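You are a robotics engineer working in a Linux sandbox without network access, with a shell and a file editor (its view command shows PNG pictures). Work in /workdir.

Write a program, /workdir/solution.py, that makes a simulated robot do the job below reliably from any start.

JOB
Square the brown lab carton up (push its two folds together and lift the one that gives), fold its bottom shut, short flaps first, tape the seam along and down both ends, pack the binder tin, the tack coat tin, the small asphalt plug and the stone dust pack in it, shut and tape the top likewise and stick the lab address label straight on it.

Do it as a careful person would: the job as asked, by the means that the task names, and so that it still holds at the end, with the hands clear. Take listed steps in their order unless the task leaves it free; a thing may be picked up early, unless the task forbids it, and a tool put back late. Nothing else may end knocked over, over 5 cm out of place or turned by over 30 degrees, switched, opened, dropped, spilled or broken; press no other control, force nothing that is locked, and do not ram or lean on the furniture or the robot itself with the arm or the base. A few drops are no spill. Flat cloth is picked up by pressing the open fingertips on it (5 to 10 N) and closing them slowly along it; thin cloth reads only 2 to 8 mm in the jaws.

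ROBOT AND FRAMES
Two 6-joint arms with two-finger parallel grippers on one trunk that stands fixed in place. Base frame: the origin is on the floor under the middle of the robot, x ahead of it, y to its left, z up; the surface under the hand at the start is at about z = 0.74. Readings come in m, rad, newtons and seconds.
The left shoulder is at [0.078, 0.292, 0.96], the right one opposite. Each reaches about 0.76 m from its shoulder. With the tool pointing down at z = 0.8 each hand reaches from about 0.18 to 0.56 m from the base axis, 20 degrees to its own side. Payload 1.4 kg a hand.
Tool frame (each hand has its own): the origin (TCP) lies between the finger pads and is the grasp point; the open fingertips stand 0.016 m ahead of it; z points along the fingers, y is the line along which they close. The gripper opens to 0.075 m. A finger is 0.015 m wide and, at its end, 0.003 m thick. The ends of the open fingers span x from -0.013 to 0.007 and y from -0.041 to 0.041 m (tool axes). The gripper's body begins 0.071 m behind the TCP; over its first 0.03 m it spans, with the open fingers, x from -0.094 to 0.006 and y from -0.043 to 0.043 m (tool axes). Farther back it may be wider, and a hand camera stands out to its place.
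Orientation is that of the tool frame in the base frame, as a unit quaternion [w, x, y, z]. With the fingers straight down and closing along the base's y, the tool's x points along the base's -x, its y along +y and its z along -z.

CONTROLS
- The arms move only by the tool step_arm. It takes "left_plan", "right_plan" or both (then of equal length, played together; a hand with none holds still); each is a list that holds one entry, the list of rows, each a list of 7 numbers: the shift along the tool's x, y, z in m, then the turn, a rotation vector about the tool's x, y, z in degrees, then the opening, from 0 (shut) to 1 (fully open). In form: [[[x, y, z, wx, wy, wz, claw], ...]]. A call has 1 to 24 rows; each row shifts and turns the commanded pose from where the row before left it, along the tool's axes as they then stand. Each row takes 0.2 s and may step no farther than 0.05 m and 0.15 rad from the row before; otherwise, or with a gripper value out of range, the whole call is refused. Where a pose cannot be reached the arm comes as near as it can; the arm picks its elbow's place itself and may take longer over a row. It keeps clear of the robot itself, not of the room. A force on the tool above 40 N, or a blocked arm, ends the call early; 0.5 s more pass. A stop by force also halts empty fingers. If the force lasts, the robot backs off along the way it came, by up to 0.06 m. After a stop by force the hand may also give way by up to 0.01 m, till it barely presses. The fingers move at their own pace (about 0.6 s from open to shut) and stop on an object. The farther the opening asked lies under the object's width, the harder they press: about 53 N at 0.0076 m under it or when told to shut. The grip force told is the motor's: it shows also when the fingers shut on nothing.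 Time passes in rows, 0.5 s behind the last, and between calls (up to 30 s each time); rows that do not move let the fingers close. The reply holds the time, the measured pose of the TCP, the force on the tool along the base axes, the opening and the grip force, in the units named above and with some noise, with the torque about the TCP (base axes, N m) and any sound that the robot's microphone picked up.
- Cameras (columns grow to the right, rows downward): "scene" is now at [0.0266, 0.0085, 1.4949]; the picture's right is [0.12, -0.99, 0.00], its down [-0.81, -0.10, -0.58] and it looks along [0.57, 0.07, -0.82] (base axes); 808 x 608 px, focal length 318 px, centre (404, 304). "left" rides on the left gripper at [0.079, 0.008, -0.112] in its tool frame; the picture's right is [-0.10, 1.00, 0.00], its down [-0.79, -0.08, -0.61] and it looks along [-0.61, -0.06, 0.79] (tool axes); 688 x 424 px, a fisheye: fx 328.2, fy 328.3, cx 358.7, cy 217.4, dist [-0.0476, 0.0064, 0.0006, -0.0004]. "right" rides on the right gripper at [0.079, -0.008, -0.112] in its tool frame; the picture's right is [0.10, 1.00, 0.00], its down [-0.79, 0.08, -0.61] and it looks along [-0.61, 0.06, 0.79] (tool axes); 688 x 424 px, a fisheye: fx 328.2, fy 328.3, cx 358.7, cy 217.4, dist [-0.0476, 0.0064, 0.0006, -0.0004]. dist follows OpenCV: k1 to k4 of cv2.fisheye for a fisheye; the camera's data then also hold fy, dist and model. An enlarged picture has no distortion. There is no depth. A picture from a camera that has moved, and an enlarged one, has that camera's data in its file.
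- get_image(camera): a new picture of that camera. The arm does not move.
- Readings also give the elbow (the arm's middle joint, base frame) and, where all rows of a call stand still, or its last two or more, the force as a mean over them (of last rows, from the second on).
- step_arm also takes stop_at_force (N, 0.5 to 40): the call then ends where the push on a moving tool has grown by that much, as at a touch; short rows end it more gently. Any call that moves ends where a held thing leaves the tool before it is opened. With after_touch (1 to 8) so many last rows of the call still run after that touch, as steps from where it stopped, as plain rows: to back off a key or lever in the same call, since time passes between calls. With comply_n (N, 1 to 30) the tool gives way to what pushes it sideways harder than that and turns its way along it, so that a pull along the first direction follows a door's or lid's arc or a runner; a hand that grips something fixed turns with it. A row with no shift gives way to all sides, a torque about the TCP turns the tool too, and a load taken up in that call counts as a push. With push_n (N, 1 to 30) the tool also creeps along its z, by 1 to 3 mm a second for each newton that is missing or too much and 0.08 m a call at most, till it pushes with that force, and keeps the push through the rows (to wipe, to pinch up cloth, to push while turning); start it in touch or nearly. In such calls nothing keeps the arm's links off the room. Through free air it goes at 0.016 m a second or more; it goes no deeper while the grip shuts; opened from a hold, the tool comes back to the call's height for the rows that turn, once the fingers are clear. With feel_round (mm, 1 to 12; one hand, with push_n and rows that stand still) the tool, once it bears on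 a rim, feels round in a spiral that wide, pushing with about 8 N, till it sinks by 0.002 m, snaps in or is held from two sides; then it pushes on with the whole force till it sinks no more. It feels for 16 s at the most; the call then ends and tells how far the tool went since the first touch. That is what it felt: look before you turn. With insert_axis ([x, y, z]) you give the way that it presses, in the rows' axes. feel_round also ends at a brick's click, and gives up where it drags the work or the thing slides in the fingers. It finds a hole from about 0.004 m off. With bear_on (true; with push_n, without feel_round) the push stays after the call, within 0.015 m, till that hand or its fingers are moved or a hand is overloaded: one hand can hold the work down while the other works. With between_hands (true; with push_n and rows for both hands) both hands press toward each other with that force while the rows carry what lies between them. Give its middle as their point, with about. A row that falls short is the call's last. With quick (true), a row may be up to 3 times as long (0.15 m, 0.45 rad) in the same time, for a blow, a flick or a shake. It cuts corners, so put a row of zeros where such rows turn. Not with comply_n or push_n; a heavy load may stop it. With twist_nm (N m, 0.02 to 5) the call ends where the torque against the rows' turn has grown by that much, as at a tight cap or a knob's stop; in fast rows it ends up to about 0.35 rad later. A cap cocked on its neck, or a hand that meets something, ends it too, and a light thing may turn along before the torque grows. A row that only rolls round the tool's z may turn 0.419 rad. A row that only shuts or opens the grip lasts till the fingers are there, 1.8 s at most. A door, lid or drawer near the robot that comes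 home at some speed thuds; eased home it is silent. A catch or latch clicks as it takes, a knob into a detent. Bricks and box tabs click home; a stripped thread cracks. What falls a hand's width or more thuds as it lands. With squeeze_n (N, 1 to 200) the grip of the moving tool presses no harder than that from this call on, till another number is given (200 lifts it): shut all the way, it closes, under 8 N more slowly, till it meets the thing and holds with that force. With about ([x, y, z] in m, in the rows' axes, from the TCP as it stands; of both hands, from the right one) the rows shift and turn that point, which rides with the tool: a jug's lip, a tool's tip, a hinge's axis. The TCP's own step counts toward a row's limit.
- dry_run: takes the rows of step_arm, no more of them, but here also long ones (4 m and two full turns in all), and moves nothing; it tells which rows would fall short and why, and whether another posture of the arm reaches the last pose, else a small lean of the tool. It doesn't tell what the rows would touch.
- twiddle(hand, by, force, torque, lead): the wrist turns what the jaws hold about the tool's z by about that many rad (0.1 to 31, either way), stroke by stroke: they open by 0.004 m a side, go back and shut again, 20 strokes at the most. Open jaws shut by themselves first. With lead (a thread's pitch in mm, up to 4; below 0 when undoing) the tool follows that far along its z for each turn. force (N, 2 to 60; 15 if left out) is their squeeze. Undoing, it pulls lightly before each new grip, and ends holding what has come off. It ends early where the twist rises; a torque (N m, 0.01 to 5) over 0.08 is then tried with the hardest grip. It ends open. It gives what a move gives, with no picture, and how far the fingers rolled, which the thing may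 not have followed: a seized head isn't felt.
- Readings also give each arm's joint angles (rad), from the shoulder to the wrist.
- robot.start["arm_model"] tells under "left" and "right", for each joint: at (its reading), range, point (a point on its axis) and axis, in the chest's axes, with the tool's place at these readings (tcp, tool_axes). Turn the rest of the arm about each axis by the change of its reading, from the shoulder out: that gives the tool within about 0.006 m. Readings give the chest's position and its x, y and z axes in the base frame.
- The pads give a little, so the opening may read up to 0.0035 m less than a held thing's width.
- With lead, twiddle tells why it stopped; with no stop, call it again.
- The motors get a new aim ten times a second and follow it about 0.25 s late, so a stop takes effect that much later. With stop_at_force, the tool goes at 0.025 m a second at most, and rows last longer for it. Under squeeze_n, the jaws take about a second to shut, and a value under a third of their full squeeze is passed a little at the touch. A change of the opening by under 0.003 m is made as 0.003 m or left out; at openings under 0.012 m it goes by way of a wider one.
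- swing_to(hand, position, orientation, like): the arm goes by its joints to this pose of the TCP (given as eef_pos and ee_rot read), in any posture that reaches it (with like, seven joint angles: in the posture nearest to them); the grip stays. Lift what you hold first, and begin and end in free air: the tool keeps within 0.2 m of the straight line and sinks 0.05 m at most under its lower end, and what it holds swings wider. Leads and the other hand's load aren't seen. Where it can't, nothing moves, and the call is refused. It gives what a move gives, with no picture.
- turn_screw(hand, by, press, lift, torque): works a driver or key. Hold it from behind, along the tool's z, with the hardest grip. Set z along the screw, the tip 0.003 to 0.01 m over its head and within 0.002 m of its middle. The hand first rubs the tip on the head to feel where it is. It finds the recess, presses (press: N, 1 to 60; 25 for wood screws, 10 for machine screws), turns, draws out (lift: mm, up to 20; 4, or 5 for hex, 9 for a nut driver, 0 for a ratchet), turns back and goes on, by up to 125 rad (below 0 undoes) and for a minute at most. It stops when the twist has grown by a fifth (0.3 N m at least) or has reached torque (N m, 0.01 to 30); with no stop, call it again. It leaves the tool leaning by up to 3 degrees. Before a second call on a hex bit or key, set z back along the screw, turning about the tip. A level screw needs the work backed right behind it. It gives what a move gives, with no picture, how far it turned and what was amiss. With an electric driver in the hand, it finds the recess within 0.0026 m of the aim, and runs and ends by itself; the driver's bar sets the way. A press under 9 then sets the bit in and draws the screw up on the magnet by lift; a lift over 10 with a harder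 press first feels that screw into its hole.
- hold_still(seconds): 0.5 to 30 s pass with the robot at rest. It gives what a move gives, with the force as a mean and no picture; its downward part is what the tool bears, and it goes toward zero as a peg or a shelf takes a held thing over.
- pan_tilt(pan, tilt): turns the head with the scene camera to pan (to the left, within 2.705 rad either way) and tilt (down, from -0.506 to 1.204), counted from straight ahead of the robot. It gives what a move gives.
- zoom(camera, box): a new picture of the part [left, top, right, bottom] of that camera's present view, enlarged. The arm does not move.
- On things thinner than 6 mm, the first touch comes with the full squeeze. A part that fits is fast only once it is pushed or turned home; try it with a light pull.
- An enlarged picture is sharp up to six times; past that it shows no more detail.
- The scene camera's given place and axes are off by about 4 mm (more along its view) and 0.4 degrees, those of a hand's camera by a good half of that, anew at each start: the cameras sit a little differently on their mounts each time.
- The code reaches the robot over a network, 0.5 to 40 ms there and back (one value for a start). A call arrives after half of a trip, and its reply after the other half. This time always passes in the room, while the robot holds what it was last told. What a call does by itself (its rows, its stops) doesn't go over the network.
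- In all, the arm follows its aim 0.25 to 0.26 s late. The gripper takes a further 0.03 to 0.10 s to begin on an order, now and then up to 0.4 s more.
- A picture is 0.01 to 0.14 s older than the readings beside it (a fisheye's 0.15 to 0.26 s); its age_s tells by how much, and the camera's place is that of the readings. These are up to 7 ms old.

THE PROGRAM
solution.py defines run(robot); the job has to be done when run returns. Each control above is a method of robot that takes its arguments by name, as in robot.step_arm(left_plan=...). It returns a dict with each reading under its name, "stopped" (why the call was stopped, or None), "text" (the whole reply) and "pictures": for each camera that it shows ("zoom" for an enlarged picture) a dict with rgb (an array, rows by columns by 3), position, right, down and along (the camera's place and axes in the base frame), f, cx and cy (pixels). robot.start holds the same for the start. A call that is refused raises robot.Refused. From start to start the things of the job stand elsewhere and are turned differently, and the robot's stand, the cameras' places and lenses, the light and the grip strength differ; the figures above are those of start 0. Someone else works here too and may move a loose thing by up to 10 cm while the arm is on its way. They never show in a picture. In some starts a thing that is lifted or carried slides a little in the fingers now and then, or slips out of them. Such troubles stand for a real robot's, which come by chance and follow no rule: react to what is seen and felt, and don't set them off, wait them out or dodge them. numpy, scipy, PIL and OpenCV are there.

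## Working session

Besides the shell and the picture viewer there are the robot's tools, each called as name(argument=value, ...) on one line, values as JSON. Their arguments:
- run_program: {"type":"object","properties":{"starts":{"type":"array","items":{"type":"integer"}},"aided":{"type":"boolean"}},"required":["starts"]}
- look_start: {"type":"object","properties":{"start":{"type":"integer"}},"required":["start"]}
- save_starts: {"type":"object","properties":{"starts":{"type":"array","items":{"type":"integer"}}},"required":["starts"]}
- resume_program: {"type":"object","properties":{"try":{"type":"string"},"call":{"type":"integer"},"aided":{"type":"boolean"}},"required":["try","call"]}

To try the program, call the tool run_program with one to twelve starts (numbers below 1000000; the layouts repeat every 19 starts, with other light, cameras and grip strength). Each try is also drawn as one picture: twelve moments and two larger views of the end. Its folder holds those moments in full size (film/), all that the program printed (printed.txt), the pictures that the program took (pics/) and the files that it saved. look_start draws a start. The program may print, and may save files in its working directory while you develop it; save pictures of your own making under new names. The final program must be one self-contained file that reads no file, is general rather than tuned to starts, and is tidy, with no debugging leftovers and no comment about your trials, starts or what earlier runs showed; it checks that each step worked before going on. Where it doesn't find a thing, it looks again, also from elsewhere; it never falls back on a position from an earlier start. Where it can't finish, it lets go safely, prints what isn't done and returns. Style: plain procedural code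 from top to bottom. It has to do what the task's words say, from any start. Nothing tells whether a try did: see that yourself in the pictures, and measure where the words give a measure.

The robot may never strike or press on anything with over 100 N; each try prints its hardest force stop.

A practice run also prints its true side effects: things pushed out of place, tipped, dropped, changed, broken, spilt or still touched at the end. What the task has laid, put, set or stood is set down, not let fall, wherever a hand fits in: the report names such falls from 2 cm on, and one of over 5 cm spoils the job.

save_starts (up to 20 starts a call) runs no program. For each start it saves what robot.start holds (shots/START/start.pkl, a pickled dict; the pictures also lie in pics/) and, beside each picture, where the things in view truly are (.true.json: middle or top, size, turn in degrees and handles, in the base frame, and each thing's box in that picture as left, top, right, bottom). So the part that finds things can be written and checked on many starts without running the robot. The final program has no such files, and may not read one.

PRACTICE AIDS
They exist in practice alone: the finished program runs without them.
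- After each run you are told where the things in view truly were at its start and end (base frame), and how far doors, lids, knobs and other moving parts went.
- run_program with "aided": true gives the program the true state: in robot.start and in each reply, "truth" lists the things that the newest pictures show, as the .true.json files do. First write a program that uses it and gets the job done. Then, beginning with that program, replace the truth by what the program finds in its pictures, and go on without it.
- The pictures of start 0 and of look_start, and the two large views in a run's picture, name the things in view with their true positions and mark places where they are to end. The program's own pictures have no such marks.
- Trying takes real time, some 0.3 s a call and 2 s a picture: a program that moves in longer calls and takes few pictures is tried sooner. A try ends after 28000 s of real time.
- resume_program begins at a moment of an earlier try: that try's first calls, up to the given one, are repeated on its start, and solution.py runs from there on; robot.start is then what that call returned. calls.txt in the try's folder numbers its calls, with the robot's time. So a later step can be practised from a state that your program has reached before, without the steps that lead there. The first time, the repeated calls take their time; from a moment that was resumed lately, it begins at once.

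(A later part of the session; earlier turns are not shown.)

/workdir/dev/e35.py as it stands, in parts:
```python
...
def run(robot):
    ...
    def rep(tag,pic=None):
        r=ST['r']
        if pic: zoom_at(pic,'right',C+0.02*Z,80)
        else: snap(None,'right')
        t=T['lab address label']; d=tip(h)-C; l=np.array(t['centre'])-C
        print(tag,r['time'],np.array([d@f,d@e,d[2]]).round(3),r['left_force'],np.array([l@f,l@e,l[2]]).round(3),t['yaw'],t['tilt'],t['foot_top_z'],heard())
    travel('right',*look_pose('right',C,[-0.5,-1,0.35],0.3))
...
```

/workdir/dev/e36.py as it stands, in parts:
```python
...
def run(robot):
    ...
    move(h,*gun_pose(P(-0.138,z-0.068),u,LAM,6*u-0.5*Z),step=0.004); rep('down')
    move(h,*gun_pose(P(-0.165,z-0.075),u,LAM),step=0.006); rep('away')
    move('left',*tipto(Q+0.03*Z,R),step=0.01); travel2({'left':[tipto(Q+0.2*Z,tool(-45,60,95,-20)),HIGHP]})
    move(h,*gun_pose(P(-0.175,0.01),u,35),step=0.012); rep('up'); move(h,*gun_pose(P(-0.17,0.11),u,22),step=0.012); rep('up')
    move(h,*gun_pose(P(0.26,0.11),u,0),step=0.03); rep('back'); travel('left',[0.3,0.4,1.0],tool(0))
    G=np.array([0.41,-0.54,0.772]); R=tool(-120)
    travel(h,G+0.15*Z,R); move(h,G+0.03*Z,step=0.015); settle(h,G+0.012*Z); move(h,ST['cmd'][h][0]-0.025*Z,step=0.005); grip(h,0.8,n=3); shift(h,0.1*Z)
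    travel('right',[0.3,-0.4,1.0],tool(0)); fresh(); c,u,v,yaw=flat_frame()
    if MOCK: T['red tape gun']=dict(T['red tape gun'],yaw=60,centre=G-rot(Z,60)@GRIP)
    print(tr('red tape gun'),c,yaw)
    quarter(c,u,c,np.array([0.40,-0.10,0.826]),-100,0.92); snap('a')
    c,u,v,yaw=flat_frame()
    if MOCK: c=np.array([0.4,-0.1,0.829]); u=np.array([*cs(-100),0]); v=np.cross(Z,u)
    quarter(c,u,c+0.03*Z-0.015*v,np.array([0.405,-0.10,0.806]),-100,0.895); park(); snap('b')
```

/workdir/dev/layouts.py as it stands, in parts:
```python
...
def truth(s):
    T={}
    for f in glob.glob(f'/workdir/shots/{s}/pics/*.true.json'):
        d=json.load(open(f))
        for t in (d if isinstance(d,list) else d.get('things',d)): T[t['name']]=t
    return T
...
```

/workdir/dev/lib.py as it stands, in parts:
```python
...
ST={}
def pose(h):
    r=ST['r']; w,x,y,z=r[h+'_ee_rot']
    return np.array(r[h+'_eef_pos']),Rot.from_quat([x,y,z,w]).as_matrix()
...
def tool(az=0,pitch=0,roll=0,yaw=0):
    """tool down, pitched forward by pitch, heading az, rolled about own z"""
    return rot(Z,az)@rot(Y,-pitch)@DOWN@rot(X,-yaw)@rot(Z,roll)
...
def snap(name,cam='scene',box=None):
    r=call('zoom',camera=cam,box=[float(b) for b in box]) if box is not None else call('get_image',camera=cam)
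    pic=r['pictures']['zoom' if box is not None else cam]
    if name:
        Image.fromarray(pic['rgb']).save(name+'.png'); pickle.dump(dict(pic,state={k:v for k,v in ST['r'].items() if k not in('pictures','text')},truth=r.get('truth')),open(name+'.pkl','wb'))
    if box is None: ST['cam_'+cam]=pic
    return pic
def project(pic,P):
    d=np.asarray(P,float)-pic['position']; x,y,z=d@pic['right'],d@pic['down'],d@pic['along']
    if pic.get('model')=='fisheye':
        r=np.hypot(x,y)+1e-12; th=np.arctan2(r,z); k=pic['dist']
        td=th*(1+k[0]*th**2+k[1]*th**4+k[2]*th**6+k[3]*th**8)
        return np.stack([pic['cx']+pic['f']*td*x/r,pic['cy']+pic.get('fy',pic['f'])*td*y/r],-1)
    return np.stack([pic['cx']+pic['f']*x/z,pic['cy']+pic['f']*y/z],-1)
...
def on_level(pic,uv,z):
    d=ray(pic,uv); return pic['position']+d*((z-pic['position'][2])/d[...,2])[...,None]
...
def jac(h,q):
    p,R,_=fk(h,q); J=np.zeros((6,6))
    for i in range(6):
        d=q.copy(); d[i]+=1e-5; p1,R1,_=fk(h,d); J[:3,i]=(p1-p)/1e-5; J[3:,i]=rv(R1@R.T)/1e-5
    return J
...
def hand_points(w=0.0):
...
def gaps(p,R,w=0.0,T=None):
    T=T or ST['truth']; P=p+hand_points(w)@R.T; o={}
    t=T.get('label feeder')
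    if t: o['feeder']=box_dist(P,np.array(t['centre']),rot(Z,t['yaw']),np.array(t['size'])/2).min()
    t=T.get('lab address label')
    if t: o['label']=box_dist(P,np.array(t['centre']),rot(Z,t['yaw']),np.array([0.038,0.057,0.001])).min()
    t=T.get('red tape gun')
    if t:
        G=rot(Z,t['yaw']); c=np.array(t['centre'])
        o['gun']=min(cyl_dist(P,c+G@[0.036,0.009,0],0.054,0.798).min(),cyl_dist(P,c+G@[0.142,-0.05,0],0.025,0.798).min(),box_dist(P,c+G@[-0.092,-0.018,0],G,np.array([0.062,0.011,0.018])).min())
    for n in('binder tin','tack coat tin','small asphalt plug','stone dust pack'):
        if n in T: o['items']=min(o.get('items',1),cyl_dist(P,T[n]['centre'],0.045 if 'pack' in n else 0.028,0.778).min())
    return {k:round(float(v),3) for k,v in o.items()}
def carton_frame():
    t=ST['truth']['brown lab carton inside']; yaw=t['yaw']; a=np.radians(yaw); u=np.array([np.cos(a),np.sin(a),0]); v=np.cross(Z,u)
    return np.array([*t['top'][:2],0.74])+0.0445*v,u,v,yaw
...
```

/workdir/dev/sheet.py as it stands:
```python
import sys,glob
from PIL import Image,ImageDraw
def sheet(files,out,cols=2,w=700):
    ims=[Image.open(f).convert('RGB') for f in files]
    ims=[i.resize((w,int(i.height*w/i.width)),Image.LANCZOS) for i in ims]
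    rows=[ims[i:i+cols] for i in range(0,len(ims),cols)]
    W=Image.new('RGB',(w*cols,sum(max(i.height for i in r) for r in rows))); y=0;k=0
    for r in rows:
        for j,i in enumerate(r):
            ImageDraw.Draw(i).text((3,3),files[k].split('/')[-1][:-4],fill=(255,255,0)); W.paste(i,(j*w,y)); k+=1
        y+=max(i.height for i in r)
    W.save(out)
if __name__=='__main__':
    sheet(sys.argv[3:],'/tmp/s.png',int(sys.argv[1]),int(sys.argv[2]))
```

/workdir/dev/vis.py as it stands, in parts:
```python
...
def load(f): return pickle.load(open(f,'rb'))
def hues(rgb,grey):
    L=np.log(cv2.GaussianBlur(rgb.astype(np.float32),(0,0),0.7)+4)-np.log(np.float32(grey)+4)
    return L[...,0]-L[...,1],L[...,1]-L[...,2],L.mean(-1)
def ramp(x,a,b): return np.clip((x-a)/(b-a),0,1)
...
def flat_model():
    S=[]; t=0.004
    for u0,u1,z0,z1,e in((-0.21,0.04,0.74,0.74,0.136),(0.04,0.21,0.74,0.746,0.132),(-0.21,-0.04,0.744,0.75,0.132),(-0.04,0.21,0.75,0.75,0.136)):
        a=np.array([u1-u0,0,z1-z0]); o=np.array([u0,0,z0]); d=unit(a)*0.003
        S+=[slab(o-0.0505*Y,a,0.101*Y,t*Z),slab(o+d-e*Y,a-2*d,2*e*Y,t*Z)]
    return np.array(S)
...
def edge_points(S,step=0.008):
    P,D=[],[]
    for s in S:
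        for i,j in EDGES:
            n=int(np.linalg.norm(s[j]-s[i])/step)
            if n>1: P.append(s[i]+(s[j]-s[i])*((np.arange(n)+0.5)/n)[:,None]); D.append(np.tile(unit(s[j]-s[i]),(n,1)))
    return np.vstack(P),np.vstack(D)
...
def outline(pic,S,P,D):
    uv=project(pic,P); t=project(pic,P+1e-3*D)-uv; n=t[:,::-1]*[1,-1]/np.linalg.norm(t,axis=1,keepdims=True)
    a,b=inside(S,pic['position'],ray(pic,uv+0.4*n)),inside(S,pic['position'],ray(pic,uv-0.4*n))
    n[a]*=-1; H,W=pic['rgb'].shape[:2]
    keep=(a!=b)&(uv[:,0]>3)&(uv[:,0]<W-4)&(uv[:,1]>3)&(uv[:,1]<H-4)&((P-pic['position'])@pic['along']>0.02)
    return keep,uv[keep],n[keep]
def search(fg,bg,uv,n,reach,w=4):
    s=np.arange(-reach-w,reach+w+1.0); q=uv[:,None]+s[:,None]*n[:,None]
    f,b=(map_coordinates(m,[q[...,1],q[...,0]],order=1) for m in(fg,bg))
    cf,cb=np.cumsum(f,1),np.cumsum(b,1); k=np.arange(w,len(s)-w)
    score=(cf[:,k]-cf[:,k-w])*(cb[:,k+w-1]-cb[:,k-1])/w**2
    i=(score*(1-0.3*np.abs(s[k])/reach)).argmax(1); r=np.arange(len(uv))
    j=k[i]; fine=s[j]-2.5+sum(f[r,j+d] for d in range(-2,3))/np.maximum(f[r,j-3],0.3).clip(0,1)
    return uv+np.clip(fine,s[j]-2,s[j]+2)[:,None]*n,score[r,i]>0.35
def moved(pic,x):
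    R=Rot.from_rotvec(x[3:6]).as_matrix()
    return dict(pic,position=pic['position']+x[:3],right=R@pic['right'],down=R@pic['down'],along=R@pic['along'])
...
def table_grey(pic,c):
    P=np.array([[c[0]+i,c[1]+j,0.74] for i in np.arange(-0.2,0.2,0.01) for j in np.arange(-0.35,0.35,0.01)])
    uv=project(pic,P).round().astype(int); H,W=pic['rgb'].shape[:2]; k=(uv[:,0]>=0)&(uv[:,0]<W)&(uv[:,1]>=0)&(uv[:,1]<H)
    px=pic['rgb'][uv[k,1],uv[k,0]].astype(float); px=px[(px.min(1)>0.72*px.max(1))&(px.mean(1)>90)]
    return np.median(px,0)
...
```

View /tmp/s.png

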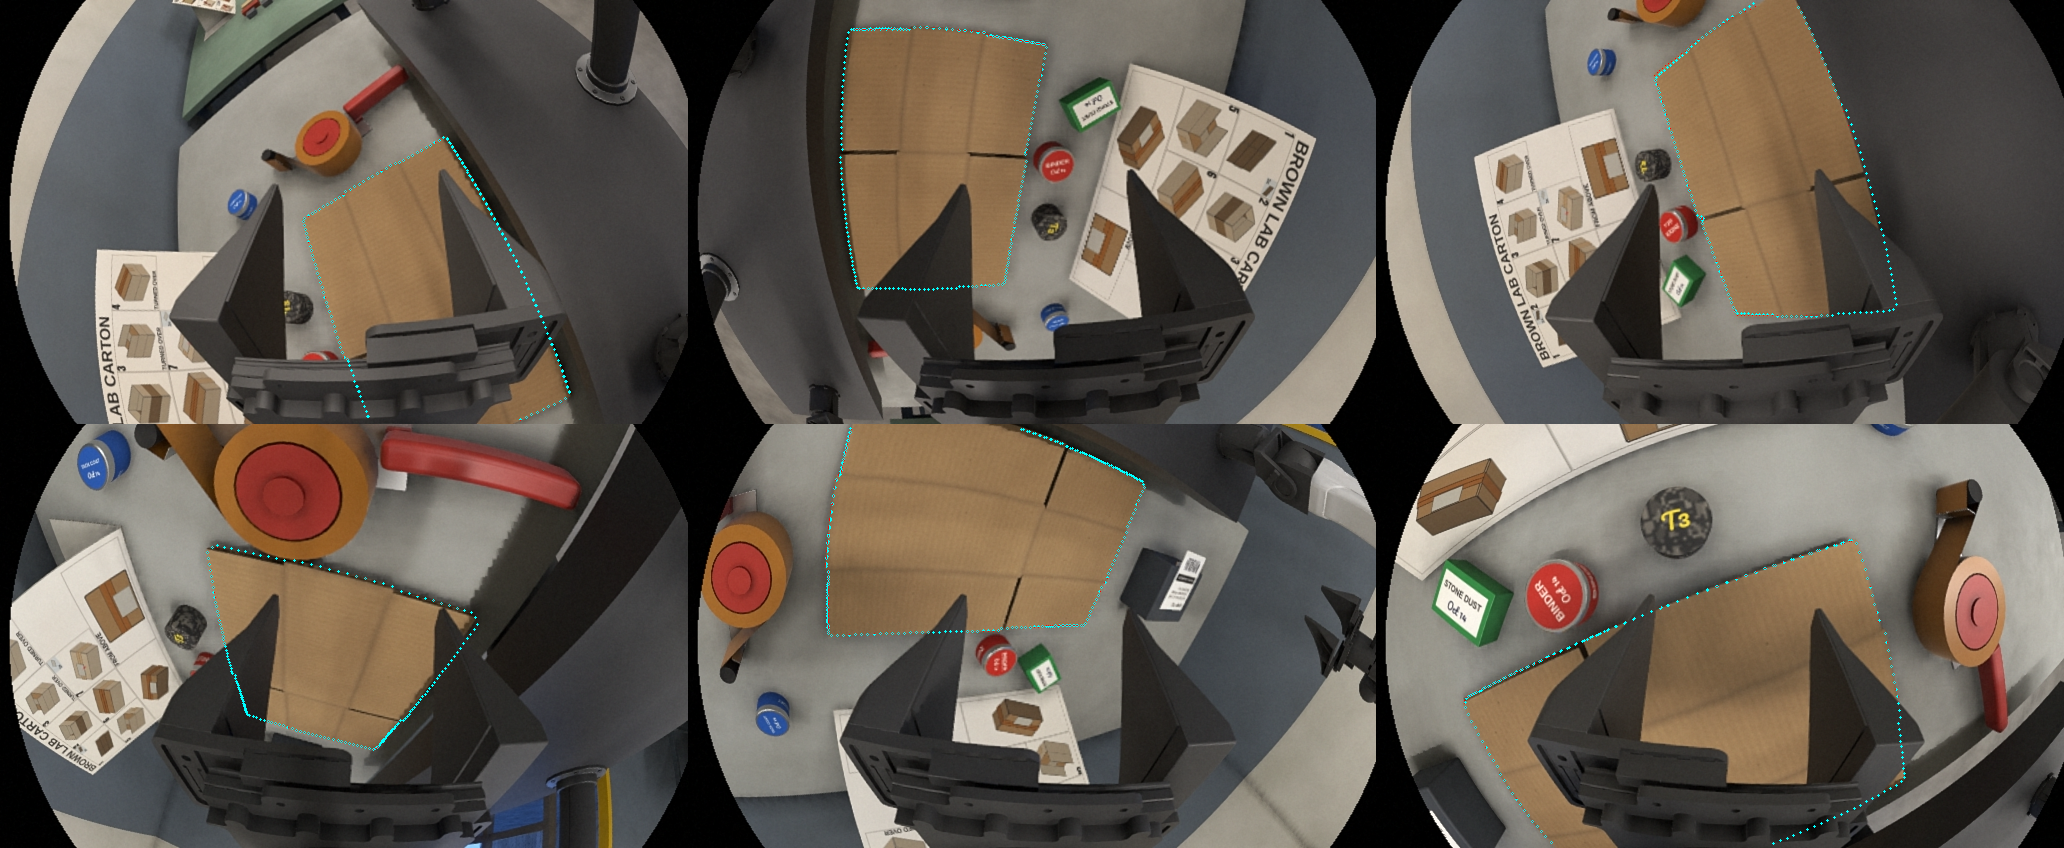

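```bash
cd /workdir; cat >> dev/vis.py <<'EOF'
def hand_mask(pic,h,w):
    p,R=pose(h); m=np.zeros(pic['rgb'].shape[:2],np.uint8); P=hand_points(w); P=P[(P[:,0]<0.03)&(P[:,2]>-0.085)]
    for k in((P[:,1]>=0)&(P[:,2]>-0.065),(P[:,1]<=0)&(P[:,2]>-0.065),P[:,2]<-0.045):
        cv2.fillConvexPoly(m,cv2.convexHull(project(pic,p+P[k]@R.T).astype(np.int32)),1)
    return cv2.dilate(m,np.ones((15,15),np.uint8))>0
def masks(rgb,grey):
    a,b,l=hues(rgb,grey)
    fg=ramp(a+b,0.12,0.48)*ramp(l,-2.0,-1.6)*(1-ramp(a+b,1.0,1.2))*(b>0.03)
    bg=(1-ramp(np.abs(a+b),0.12,0.48))*ramp(l,-1.7,-1.4)
    return fg,bg
def behind_plate(pic,P):
    e=pic['position']; s=(0.86-e[2])/(P[:,2]-e[2]); return (s>0)&(s<1)&(e[0]+s*(P[:,0]-e[0])<0.165)
def fit_camera(pic,S,h,draw=None):
    fg,bg=masks(pic['rgb'],table_grey(pic,S.reshape(-1,3).mean(0))); bg[hand_mask(pic,h,0.075)]=0; P,D=edge_points(S); x=np.zeros(6)
    k=~behind_plate(pic,P); P,D=P[k],D[k]
    for reach in(40,30,20,10,5,4):
        keep,uv,n=outline(moved(pic,x),S,P,D); q,ok=search(fg,bg,uv,n,reach); Q,q,n=P[keep][ok],q[ok],n[ok]
        res=lambda x: np.r_[((project(moved(pic,x),Q)-q)*n).sum(1),x[:3]/0.02*reach/10,x[3:]/0.1*reach/10]
        o=least_squares(res,x,loss='cauchy',f_scale=max(0.7,reach/8),x_scale=[.01]*3+[.03]*3); x=o.x
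    e=o.fun[:-6]
    if draw is not None:
        im=pic['rgb'].copy(); im[hand_mask(pic,h,0.075)]//=2
        for a in q: cv2.circle(im,tuple(int(round(v)) for v in a),1,(0,255,255),-1)
        draw.append(im)
    return x,o.jac.T@o.jac,int((np.abs(e)<1).sum()),np.median(np.abs(e))
EOF
cat > dev/t5.py <<'EOF'
from vis import *
out={}
for s in(9,2,15):
    ST['truth']={t['name']:t for t in load(f'runs/071_start{s}/s0.pkl')['truth']}
    c,u,v,yaw=carton_frame(); c=c+0.085*u; c[2]=0; S=c+flat_model()@rot(Z,yaw).T; ims=[]
    for h in SIDE:
        for k in range(26):
            pic=load(f'runs/071_start{s}/{h}{k:02d}.pkl'); st=pic['state']; ST['r']=st; p,R=pose(h); x,H,n,e=fit_camera(pic,S,h,ims)
            out[s,h,k]=dict(q=ik(h,p,R),p=p,R=R,x=x,H=H,n=n,e=e,cam=pic['position'])
pickle.dump(out,open('/tmp/he.pkl','wb'))
EOF
python3 dev/t5.py; cat > dev/t6.py <<'EOF'
from vis import *
D=load('/tmp/he.pkl')
def grav(h,q):
    def U(q):
        p,R,(s,e,w,c)=fk(h,q)
        return 9.81*(1.0*(s+e)[2]/2+1.0*(e+w)[2]/2+0.35*c[2]+0.65*(p+R@[-0.03,0,-0.1])[2])
    return np.array([-(U(q+1e-5*np.eye(6)[i])-U(q))/1e-5 for i in range(6)])
def about(at,p):
    M=np.eye(6); M[:3,3:]=np.cross(np.eye(3),p-at).T; return M
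for k,d in D.items(): d['J']=about(d['p'],d['cam'])@jac(k[1],d['q']); d['g']=grav(k[1],d['q'])
def design(h,d,kind):
    J=d['J']; cols=[J]; pri=[0.06]*6; RR=np.kron(np.eye(2),d['R'])
    if 'shift' in kind: cols.append(np.eye(6)[:,:3]); pri+=[0.02]*3
    if 'tilt' in kind: cols.append(about(np.array([0.06,0.3*SIDE[h],0.9]),d['cam'])[:,3:5]); pri+=[0.02]*2
    if 'sag' in kind: cols.append((J*d['g'])[:,1:]); pri+=[0.01]*2+[0.03]*3
    if 'sign' in kind: cols.append((J*np.tanh(d['g']/0.03))[:,1:]); pri+=[0.01]*5
    if 'scale' in kind: cols.append(J*(d['q']-[0,0.2,1.9,0.8,0,0])); pri+=[0.03]*6
    if 'tool' in kind: cols.append(RR); pri+=[0.02]*3+[0.05]*3
    else: cols.append(RR); pri+=[0.0015]*3+[0.003]*3
    return np.hstack(cols),np.array(pri)
def whiten(d):
    C=np.linalg.inv(d['H'])*0.5**2+np.diag([0.0005]*3+[0.001]*3)**2
    return np.linalg.inv(np.linalg.cholesky(C))
for kind in sys.argv[1:]:
  print('==',kind); tot=[]
  for s in(9,2,15):
    for h in SIDE:
        L=[d for k,d in D.items() if k[:2]==(s,h) and d['n']>60]; W=[whiten(d) for d in L]
        A=np.array([w@design(h,d,kind)[0] for d,w in zip(L,W)]); pri=design(h,L[0],kind)[1]; b=np.array([w@d['x'] for d,w in zip(L,W)]); wt=np.ones(len(L))
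        for it in range(8):
            x=np.linalg.lstsq(np.vstack([(A*wt[:,None,None]).reshape(-1,len(pri)),np.diag(1/pri)]),np.r_[(b*wt[:,None]).ravel(),0*pri],rcond=None)[0]; e=np.sqrt(((A@x-b)**2).mean(1)); wt=1/np.sqrt(1+(e/(1.5*np.median(e)))**4)
        print(s,h[0],len(L),'chi %.2f'%np.median(e),'off',np.degrees(x[:6]).round(1),(x[6:]*1000).round(1)); tot.append(np.median(e))
  print('mean',np.mean(tot).round(2))
EOF
python3 dev/t6.py none shift tool "shift sag" "shift tilt sag" "shift sign" "shift sag scale" "shift sag sign tool" | cut -c1-200
```

```text
== none
9 l 21 chi 1.83 off [ 0.3 -0.3  0.3  0.4  0.  -2.1] [-0.2  1.1 -0.4 -5.4 -9.2 -0.6]
9 r 22 chi 2.84 off [-0.3  1.4 -2.1  4.1 -1.7  0.2] [-2.4  0.6  1.1 -0.5 -1.6 -0.3]
2 l 15 chi 3.05 off [ 1.4  0.9 -1.5  2.6 -1.1  2. ] [-3.6 -1.5  4.7 -8.2  4.2  0.8]
2 r 15 chi 2.42 off [-1.2  1.3 -1.3  3.3 -0.1 -3.7] [-3.  -0.1  1.4  7.1  8.8 -0. ]
15 l 18 chi 2.35 off [ 0.1 -0.4  0.5 -0.6  0.2  1.2] [-4.9 -0.5 -0.9 -0.3 -3.9  0. ]
15 r 23 chi 4.34 off [-2.1  1.9 -2.   5.7  0.1  2. ] [-3.5 -5.4 -1.4 -3.5 12.   2.5]
mean 2.8
== shift
9 l 21 chi 1.64 off [ 0.4 -0.4  0.6  0.3  0.1 -2. ] [ 0.8 -2.  -0.2  0.4  0.8 -1.5 -6.9 -9.5 -0.4]
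9 r 22 chi 1.85 off [ 0.2  0.1  0.3  3.1 -1.7  0.8] [11.   0.1  0.5 -1.4  1.5 -1.1 -2.4 -3.3 -0.6]
2 l 15 chi 2.46 off [ 0.8 -0.1  0.4  1.9 -1.   1.4] [11.  -0.3 -1.6 -1.4 -1.7 -1.5 -5.4  1.4  0.9]
2 r 15 chi 1.98 off [-0.3  0.2  0.3  2.8  0.  -2.7] [10.8 -2.  -2.  -1.5  1.7  0.4  7.1  4.9 -0.9]
15 l 18 chi 2.49 off [ 0.2 -0.2  0.1 -0.4  0.2  1.2] [-1.6  0.6  0.2 -5.3 -0.6  0.1 -0.6 -3.2  0.1]
15 r 23 chi 2.21 off [-0.6  0.7 -0.6  5.5  0.2  3.7] [16.6 -7.1 -2.5 -0.  -0.3 -1.3 -1.9  2.4  0.3]
mean 2.1
== tool
9 l 21 chi 1.77 off [ 0.3 -0.2  0.3  0.5  0.  -1.7] [ 0.   0.2 -0.4 -5.8 -9.6 -7.6]
9 r 22 chi 2.85 off [-0.3  1.4 -2.1  4.1 -1.7  0.8] [ -2.6  -0.7   1.3  -0.5  -1.5 -10.5]
2 l 15 chi 3.00 off [ 1.5  0.8 -1.6  2.7 -1.1  0.4] [-4.3  1.9  4.9 -9.   4.9 30.4]
2 r 15 chi 2.34 off [-1.2  1.3 -1.2  3.2 -0.  -2.2] [ -3.7  -3.3   1.4   7.7  10.1 -27.5]
15 l 18 chi 2.40 off [ 0.1 -0.4  0.5 -0.6  0.2  1.5] [-5.  -1.3 -0.9 -0.5 -3.7 -6.2]
15 r 23 chi 4.24 off [-2.1  1.9 -1.9  5.6  0.1  4.1] [ -4.1 -10.2  -1.6  -4.   12.9 -34.1]
mean 2.77
== shift sag
9 l 21 chi 1.55 off [ 0.3 -0.6  0.5  0.2  0.1 -2.1] [ 1.6 -1.2  0.9  0.9  1.1  4.7 -1.2 12.4  0.6  1.1 -0.9 -5.8 -9.6 -0.6]
9 r 22 chi 1.55 off [ 0.4 -1.1  0.5  3.2 -1.7  0.9] [14.   0.3 -1.2  1.9  1.   7.6  0.9 38.2 -0.4  1.2 -0.7 -2.8 -5.  -0.5]
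2 l 15 chi 2.21 off [ 0.9 -0.9  1.1  1.9 -1.   1.5] [12.2 -1.7 -2.6  2.5 -2.2 11.  -3.9  8.5 -0.6 -1.5 -2.2 -4.9  1.   0.8]
2 r 15 chi 1.83 off [-0.3 -1.   1.7  2.5 -0.1 -2.7] [12.9  0.7 -3.2  2.5 -3.7 16.5 -4.3 40.7 -0.4  1.6 -1.6  5.5  4.2 -0.9]
15 l 18 chi 2.21 off [ 0.1 -1.2 -0.  -0.5  0.2  1.1] [ 0.6 -0.   0.3  3.   2.6  7.4 -0.8 37.1 -4.8 -0.7 -0.5 -0.5 -3.4  0.2]
15 r 23 chi 1.64 off [-0.7  0.4 -0.   5.3  0.2  3.6] [16.4 -6.4 -2.7  0.6 -2.  15.3 -7.8 58.4  0.4 -0.3 -1.1 -1.8  1.   0.3]
mean 1.83
== shift tilt sag
9 l 21 chi 1.14 off [ 0.   0.4  0.4  0.5 -0.  -2.5] [  2.4   0.7  -3.2  -3.3 -23.6   1.2  -0.8  11.4  19.7   9.7   0.2   1.7  -0.5  -1.8  -6.9  -1. ]
9 r 22 chi 0.96 off [ 0.3  0.2  0.7  3.4 -1.3  1.1] [ 13.7  -0.3  -3.3   0.1 -19.1   1.2  -2.6  12.9  12.3  53.9  -0.1   1.6  -1.1  -2.5  -4.   -0.7]
2 l 15 chi 1.85 off [ 0.8  1.3  0.6  1.4 -1.1  1.4] [  9.6  -1.   -2.2  -4.4 -30.9   1.1  -0.7  16.   25.  -21.9  -0.3  -0.6  -0.9  -2.4   5.    0.4]
2 r 15 chi 1.29 off [-0.  -0.2  1.9  2.8  0.1 -2.4] [ 14.7   0.1  -6.8   5.6 -21.4   2.3  -6.8  23.9  17.2  22.9   0.3   1.5  -1.6   3.4   5.4  -0.8]
15 l 18 chi 1.01 off [-0.1  0.1  0.3 -0.7  0.1  0.7] [  1.5   0.3  -2.8  -1.  -24.3   2.5   0.4  11.1  16.4  29.1  -4.6  -0.7  -1.9   1.9  -0.7   0.2]
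15 r 23 chi 1.37 off [-0.4  1.   0.1  5.3  0.4  3.9] [ 19.3  -6.7  -4.3   5.8 -18.7   0.8  -1.6  15.1  13.8  56.2   0.9  -0.1  -1.1  -2.5   1.    0.2]
mean 1.27
== shift sign
9 l 21 chi 1.60 off [ 0.3 -0.7  0.5  0.2  0.1 -2. ] [ 0.7 -1.7  0.5  7.6  0.3  2.2 -0.4  0.7  0.7  1.  -1.2 -6.5 -9.8 -0.5]
9 r 22 chi 1.84 off [ 0.3  0.3  0.3  2.9 -1.7  0.8] [11.2 -0.2  1.8  0.1  0.1  4.4  0.7  2.9 -0.4  1.6 -0.6 -2.9 -5.  -0.7]
2 l 15 chi 2.23 off [ 0.8 -0.7  0.5  1.9 -1.   1.5] [11.2 -0.9 -1.1 10.9  0.2  2.4  0.2  0.7 -0.9 -1.3 -1.1 -4.6  1.2  0.7]
2 r 15 chi 2.03 off [-0.2  0.4  0.2  2.7 -0.1 -2.7] [10.9 -2.  -1.6  0.2  0.1  2.7 -1.1  2.3 -0.9  1.7  0.2  6.4  3.5 -1. ]
15 l 18 chi 1.94 off [ 0.1 -0.6  0.4 -0.6  0.2  1.2] [-0.8  0.6  1.6  7.   0.2  3.6 -0.4  1.6 -4.6 -0.3  0.6  0.6 -4.9  0. ]
15 r 23 chi 2.14 off [-0.6 -0.  -0.4  5.3  0.3  3.7] [17.4 -6.8 -2.3 10.3 -0.2  4.  -0.1  4.6  1.   0.2 -0.8 -0.5 -0.5  0. ]
mean 1.96
== shift sag scale
9 l 21 chi 1.60 off [ 0.3  0.4 -1.3  0.8  0.1 -2. ] [ 0.6 -1.6 -1.6 -2.6  6.7 -7.4 30.   4.9 -1.2 21.9 -0.3 -7.8 10.8 -0.5  0.7  1.5 -1.2 -5.4 -9.  -0.8]
9 r 22 chi 1.52 off [ 0.5 -0.8 -0.1  3.2 -1.7  0.8] [12.2  0.1 -0.4  2.4  1.2 16.  33.  13.5 -4.4  1.   6.5  8.7 11.8 -0.9  0.   1.  -0.9 -3.3 -4.3 -0.4]
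2 l 15 chi 1.93 off [ 0.8 -0.5  1.3  1.1 -1.   1.6] [  9.3  -1.1  -0.8   3.4  -3.1  13.8  33.2 -29.6  -6.1 -13.1  -3.5   2.8  20.3  -2.   -0.3  -1.4  -3.3  -5.3   2.6   0.7]
2 r 15 chi 1.62 off [-0.3 -0.5  0.5  3.3 -0.1 -2.9] [11.2  1.7 -6.4  1.  -2.4 12.6 28.  11.4 -3.7  7.9 -1.8 -8.9 11.8 -0.8  0.   1.4 -2.5  5.7  5.7 -0.8]
15 l 18 chi 1.87 off [ 0.1  0.3 -1.  -0.6  0.3  1.2] [ 0.1 -0.7  0.8 -1.1  6.5  6.6 46.9 34.  -2.2 22.9 -0.1  2.2 15.6 -0.8 -3.7  0.  -0.7  1.6 -3.8 -0.1]
15 r 23 chi 1.77 off [-0.5  2.4 -0.8  5.1  0.2  3.6] [18.  -5.4 -2.7 -7.5  4.2 11.9 22.1 27.5 -1.2 46.6 -5.9 -4.2  9.6 -1.9  1.2 -0.4 -2.1 -2.1  0.9  0.3]
mean 1.72
== shift sag sign tool
9 l 21 chi 1.51 off [ 0.3 -0.9  0.4  0.1  0.1 -1.6] [  1.8  -2.2   0.1   0.7   1.9  -1.3 -15.6  28.5   6.6   0.2   2.1   2.2  -1.    1.2   0.3  -2.2  -6.8 -10.8  -8.2]
9 r 22 chi 1.28 off [ 0.4 -0.8  0.3  3.1 -1.7  0.3] [ 13.2   0.4  -1.    1.7   0.6   4.4 -15.3 -27.6  -0.4   0.2   3.5   3.7   4.8   0.4   2.7  -1.1  -3.2  -6.1  10.2]
2 l 15 chi 2.01 off [ 0.9 -0.9  0.8  2.1 -1.   0.7] [ 12.2  -1.9  -3.8   2.3  -1.8  -2.2 -12.7 -26.3   3.1   0.4   3.4   0.8   2.2  -0.5   0.1  -3.   -5.3  -0.1  14.7]
2 r 15 chi 1.54 off [-0.2 -1.2  1.8  2.5 -0.1 -1.5] [ 13.7   1.2  -4.1   2.8  -4.5  15.6 -18.    8.4  -0.6   0.9   1.1   3.8   2.   -0.3  -0.8  -2.1   5.7   3.7 -21.9]
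15 l 18 chi 1.76 off [ 0.2 -1.3  0.2 -0.5  0.2  1.1] [ 0.5 -0.7  0.   2.2  1.6  7.9 -7.8 36.   4.9  0.1  0.1  2.1  0.2 -4.5 -0.2 -0.3 -0.9 -4.6  1.7]
15 r 23 chi 1.67 off [-0.6 -0.7  0.1  5.4  0.3  2.1] [ 18.5  -5.5  -4.2   1.1  -0.9   8.4 -21.3 -41.2  10.8   0.    1.4   3.7   6.7   1.2   3.5  -2.1  -0.2  -0.7  27.3]
mean 1.63
numpy/_core/fromnumeric.py:3860: RuntimeWarning: Mean of empty slice.
  return _methods._mean(a, axis=axis, dtype=dtype,
numpy/_core/_methods.py:144: RuntimeWarning: invalid value encountered in scalar divide
  ret = ret.dtype.type(ret / rcount)
```

```bash
cd /workdir; cat > dev/t7.py <<'EOF'
from vis import *
ims=[]
for s,h,k in((9,'left',7),(9,'left',3),(9,'right',1),(15,'right',2)):
    ST['truth']={t['name']:t for t in load(f'runs/071_start{s}/s0.pkl')['truth']}
    c,u,v,yaw=carton_frame(); c=c+0.085*u; c[2]=0; S=c+flat_model()@rot(Z,yaw).T
    pic=load(f'runs/071_start{s}/{h}{k:02d}.pkl'); ST['r']=pic['state']; x,H,n,e=fit_camera(pic,S,h); pic=moved(pic,x); c[2]=0.754
    a,b=np.meshgrid(np.arange(-.23,.23,.0005),-np.arange(-.155,.155,.0005)); P=c+a[...,None]*u+b[...,None]*v
    uv=project(pic,P).astype(np.float32); im=cv2.remap(pic['rgb'],uv[...,0],uv[...,1],cv2.INTER_CUBIC)
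    P,D=edge_points(S); keep,uv,n=outline(pic,S,P,D); Q=on_level(pic,uv,0.754)-c
    for q in Q: cv2.circle(im,(int((q@u+.23)/.0005),int((.155-q@v)/.0005)),1,(0,255,255),-1)
    for a in(-0.04,):
        for b in(-0.0505,0.0505): cv2.drawMarker(im,(int((a+0.23)/0.0005),int((0.155-b)/0.0005)),(0,0,255),cv2.MARKER_CROSS,16,1)
    ims.append(im); print(pic['position']-c)
Image.fromarray(np.vstack([np.hstack(ims[i:i+2]) for i in(0,2)])).save('/tmp/s.png')
EOF
python3 dev/t7.py
```

```text
[-0.0717  0.3997  0.2187]
[-0.2673  0.2109  0.2948]
[-0.2088 -0.1836  0.3467]
[-0.1495 -0.1692  0.3239]
```

View /tmp/s.png

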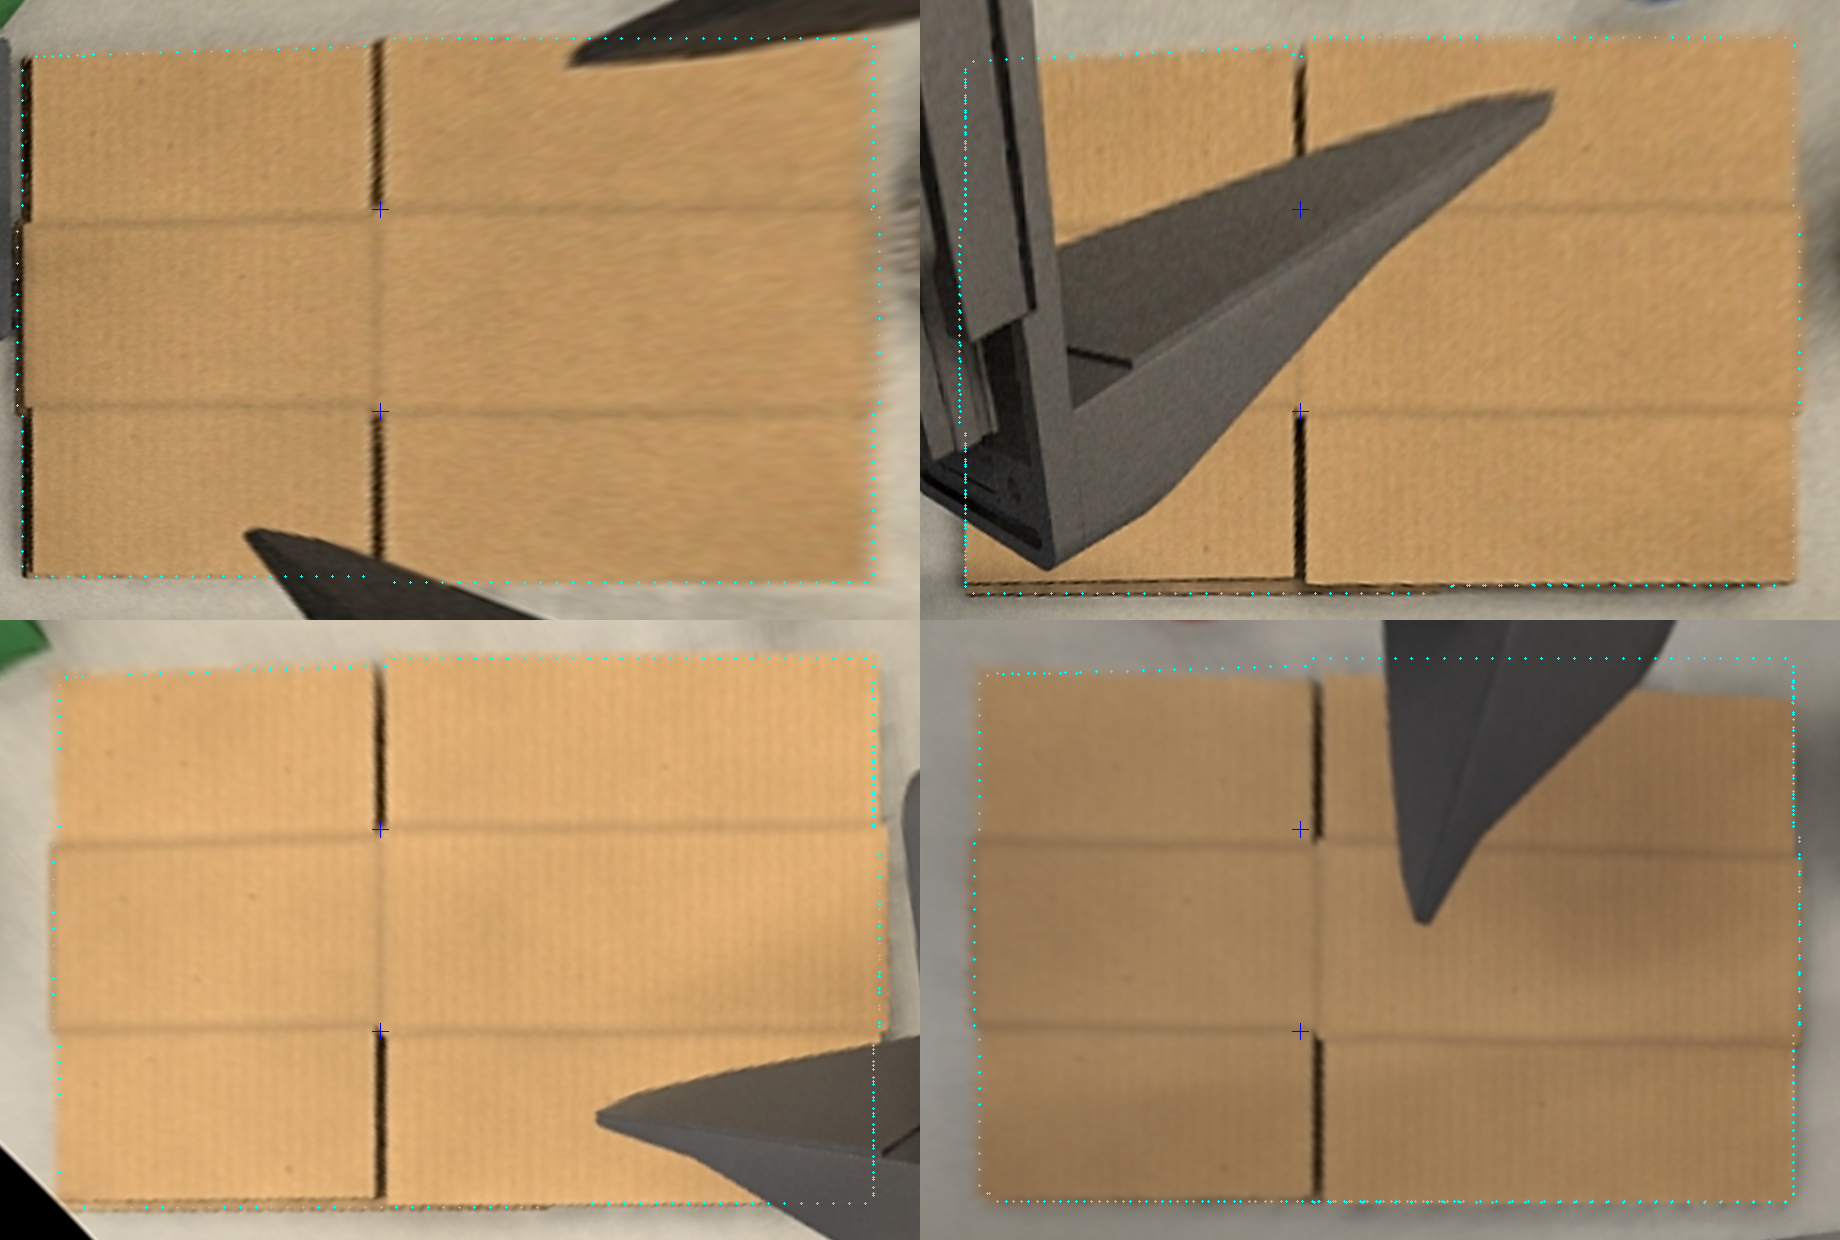

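```bash
cd /workdir
cat > dev/t8.py <<'EOF'
from vis import *; from layouts import truth
rows={}
for s in range(19):
    pic=load(f'shots/{s}/start.pkl')['pictures']['scene']; T=truth(s); ST['truth']=T; c,u,v,yaw=carton_frame(); g=table_grey(pic,np.array([0.45,0]))
    a,b,l=hues(pic['rgb'],g); rows.setdefault('grey',[]).append(g)
    def put(n,P,r=0.015):
        Q=P+np.array([[i,j,0] for i in np.linspace(-r,r,7) for j in np.linspace(-r,r,7)]); uv=project(pic,Q).round().astype(int)
        rows.setdefault(n,[]).append([np.median(m[uv[:,1],uv[:,0]]) for m in(a,b,l)])
    put('carton',c+0.12*u+0.012*Z,0.04)
    for n in('binder tin','tack coat tin','small asphalt plug','stone dust pack','lab address label'):
        if n in T and 'box' in T[n]: put(n,np.r_[T[n]['centre'][:2],T[n]['foot_top_z'][1]])
    t=T['label feeder']; put('feeder',np.array(t['centre'])+0.038*Z+rot(Z,t['yaw'])@[0,0.047,0],0.005)
    if 'box' in T.get('red tape gun',{}):
        t=T['red tape gun']; G=rot(Z,t['yaw']); put('hub',t['centre']+G@[0.036,0.009,0.028]); put('roll',t['centre']+G@[0.08,0.009,0.025],0.003); put('handle',t['centre']+G@[-0.1,-0.022,0.015],0.004)
    print(s,pic['f'],pic['position'],end=' | ')
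print()
for n,r in rows.items(): print(n,len(r),*[np.percentile(r,q,axis=0).round(2) for q in(0,20,50,80,100)])
EOF
python3 dev/t8.py; python3 dev/sheet.py 4 500 $(for s in 0 1 3 5 6 7 10 11 12 14 16 18; do echo shots/$s/pics/000_scene.png; done)
```

```text
0 318.2 [0.0266 0.0085 1.4949] | 1 401.3 [0.0323 0.0051 1.5021] | 2 357.6 [0.0252 0.0099 1.4935] | 3 314.8 [0.0116 0.003  1.48  ] | 4 388.2 [0.0257 0.0048 1.4934] | 5 402.1 [0.0246 0.0085 1.4926] | 6 392.7 [0.0248 0.0154 1.4942] | 7 332.5 [ 0.0302 -0.0119  1.5002] | 8 328.5 [0.018  0.0083 1.4859] | 9 312.0 [0.0272 0.0084 1.4956] | 10 313.0 [0.02   0.0154 1.4889] | 11 303.9 [0.0228 0.0126 1.4914] | 12 335.3 [0.0182 0.0184 1.488 ] | 13 390.0 [0.0156 0.0182 1.4852] | 14 311.5 [0.0225 0.0022 1.4897] | 15 378.5 [0.0227 0.0093 1.4905] | 16 332.9 [0.0253 0.0166 1.4951] | 17 413.7 [ 0.0186 -0.0091  1.4865] | 18 373.6 [ 0.0101 -0.0048  1.479 ] | 
grey 19 [122. 117. 108.] [135.6 134.6 127.2] [143. 137. 129.] [156.7 150.4 140.7] [169. 160. 161.]
carton 19 [ 0.06  0.06 -0.66] [ 0.19  0.28 -0.28] [ 0.2   0.29 -0.18] [ 0.21  0.3  -0.16] [ 0.22  0.31 -0.1 ]
binder tin 16 [-0.   -0.04 -0.98] [ 0.71  0.04 -0.58] [ 0.75  0.07 -0.47] [ 0.91  0.1  -0.36] [ 1.01  0.12 -0.22]
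tack coat tin 19 [-0.54 -0.62 -0.84] [-0.41 -0.54 -0.36] [-0.27 -0.42 -0.24] [-0.02 -0.07  0.41] [-0.   -0.06  0.57]
stone dust pack 17 [-0.15 -0.05 -1.31] [-0.01 -0.02 -1.01] [ 0.01 -0.    0.08] [0.01 0.01 0.31] [0.04 0.08 0.33]
lab address label 19 [-0.02 -0.07 -1.07] [-0.01 -0.03  0.14] [-0.   -0.02  0.17] [ 0.01 -0.    0.3 ] [0.01 0.01 0.38]
feeder 19 [-0.07 -0.12 -1.09] [-0.06 -0.09 -0.94] [-0.03 -0.06 -0.79] [-0.   -0.04 -0.73] [0.05 0.01 0.1 ]
hub 14 [-0.04 -0.1  -0.65] [ 1.    0.08 -0.59] [ 1.02  0.09 -0.56] [ 1.04  0.1  -0.52] [1.05 0.11 0.2 ]
roll 14 [-0.04 -0.11 -0.63] [ 0.39  0.26 -0.47] [ 0.41  0.66 -0.36] [ 0.53  0.71 -0.32] [1.02 0.74 0.21]
handle 14 [ 0.13  0.01 -0.65] [ 0.59  0.04 -0.53] [ 0.92  0.07 -0.49] [ 0.98  0.08 -0.31] [1.01 0.09 0.07]
small asphalt plug 15 [-0.04 -0.11 -0.98] [-0.03 -0.04 -0.68] [ 0.03  0.09 -0.62] [0.05 0.12 0.11] [0.06 0.21 0.6 ]
```

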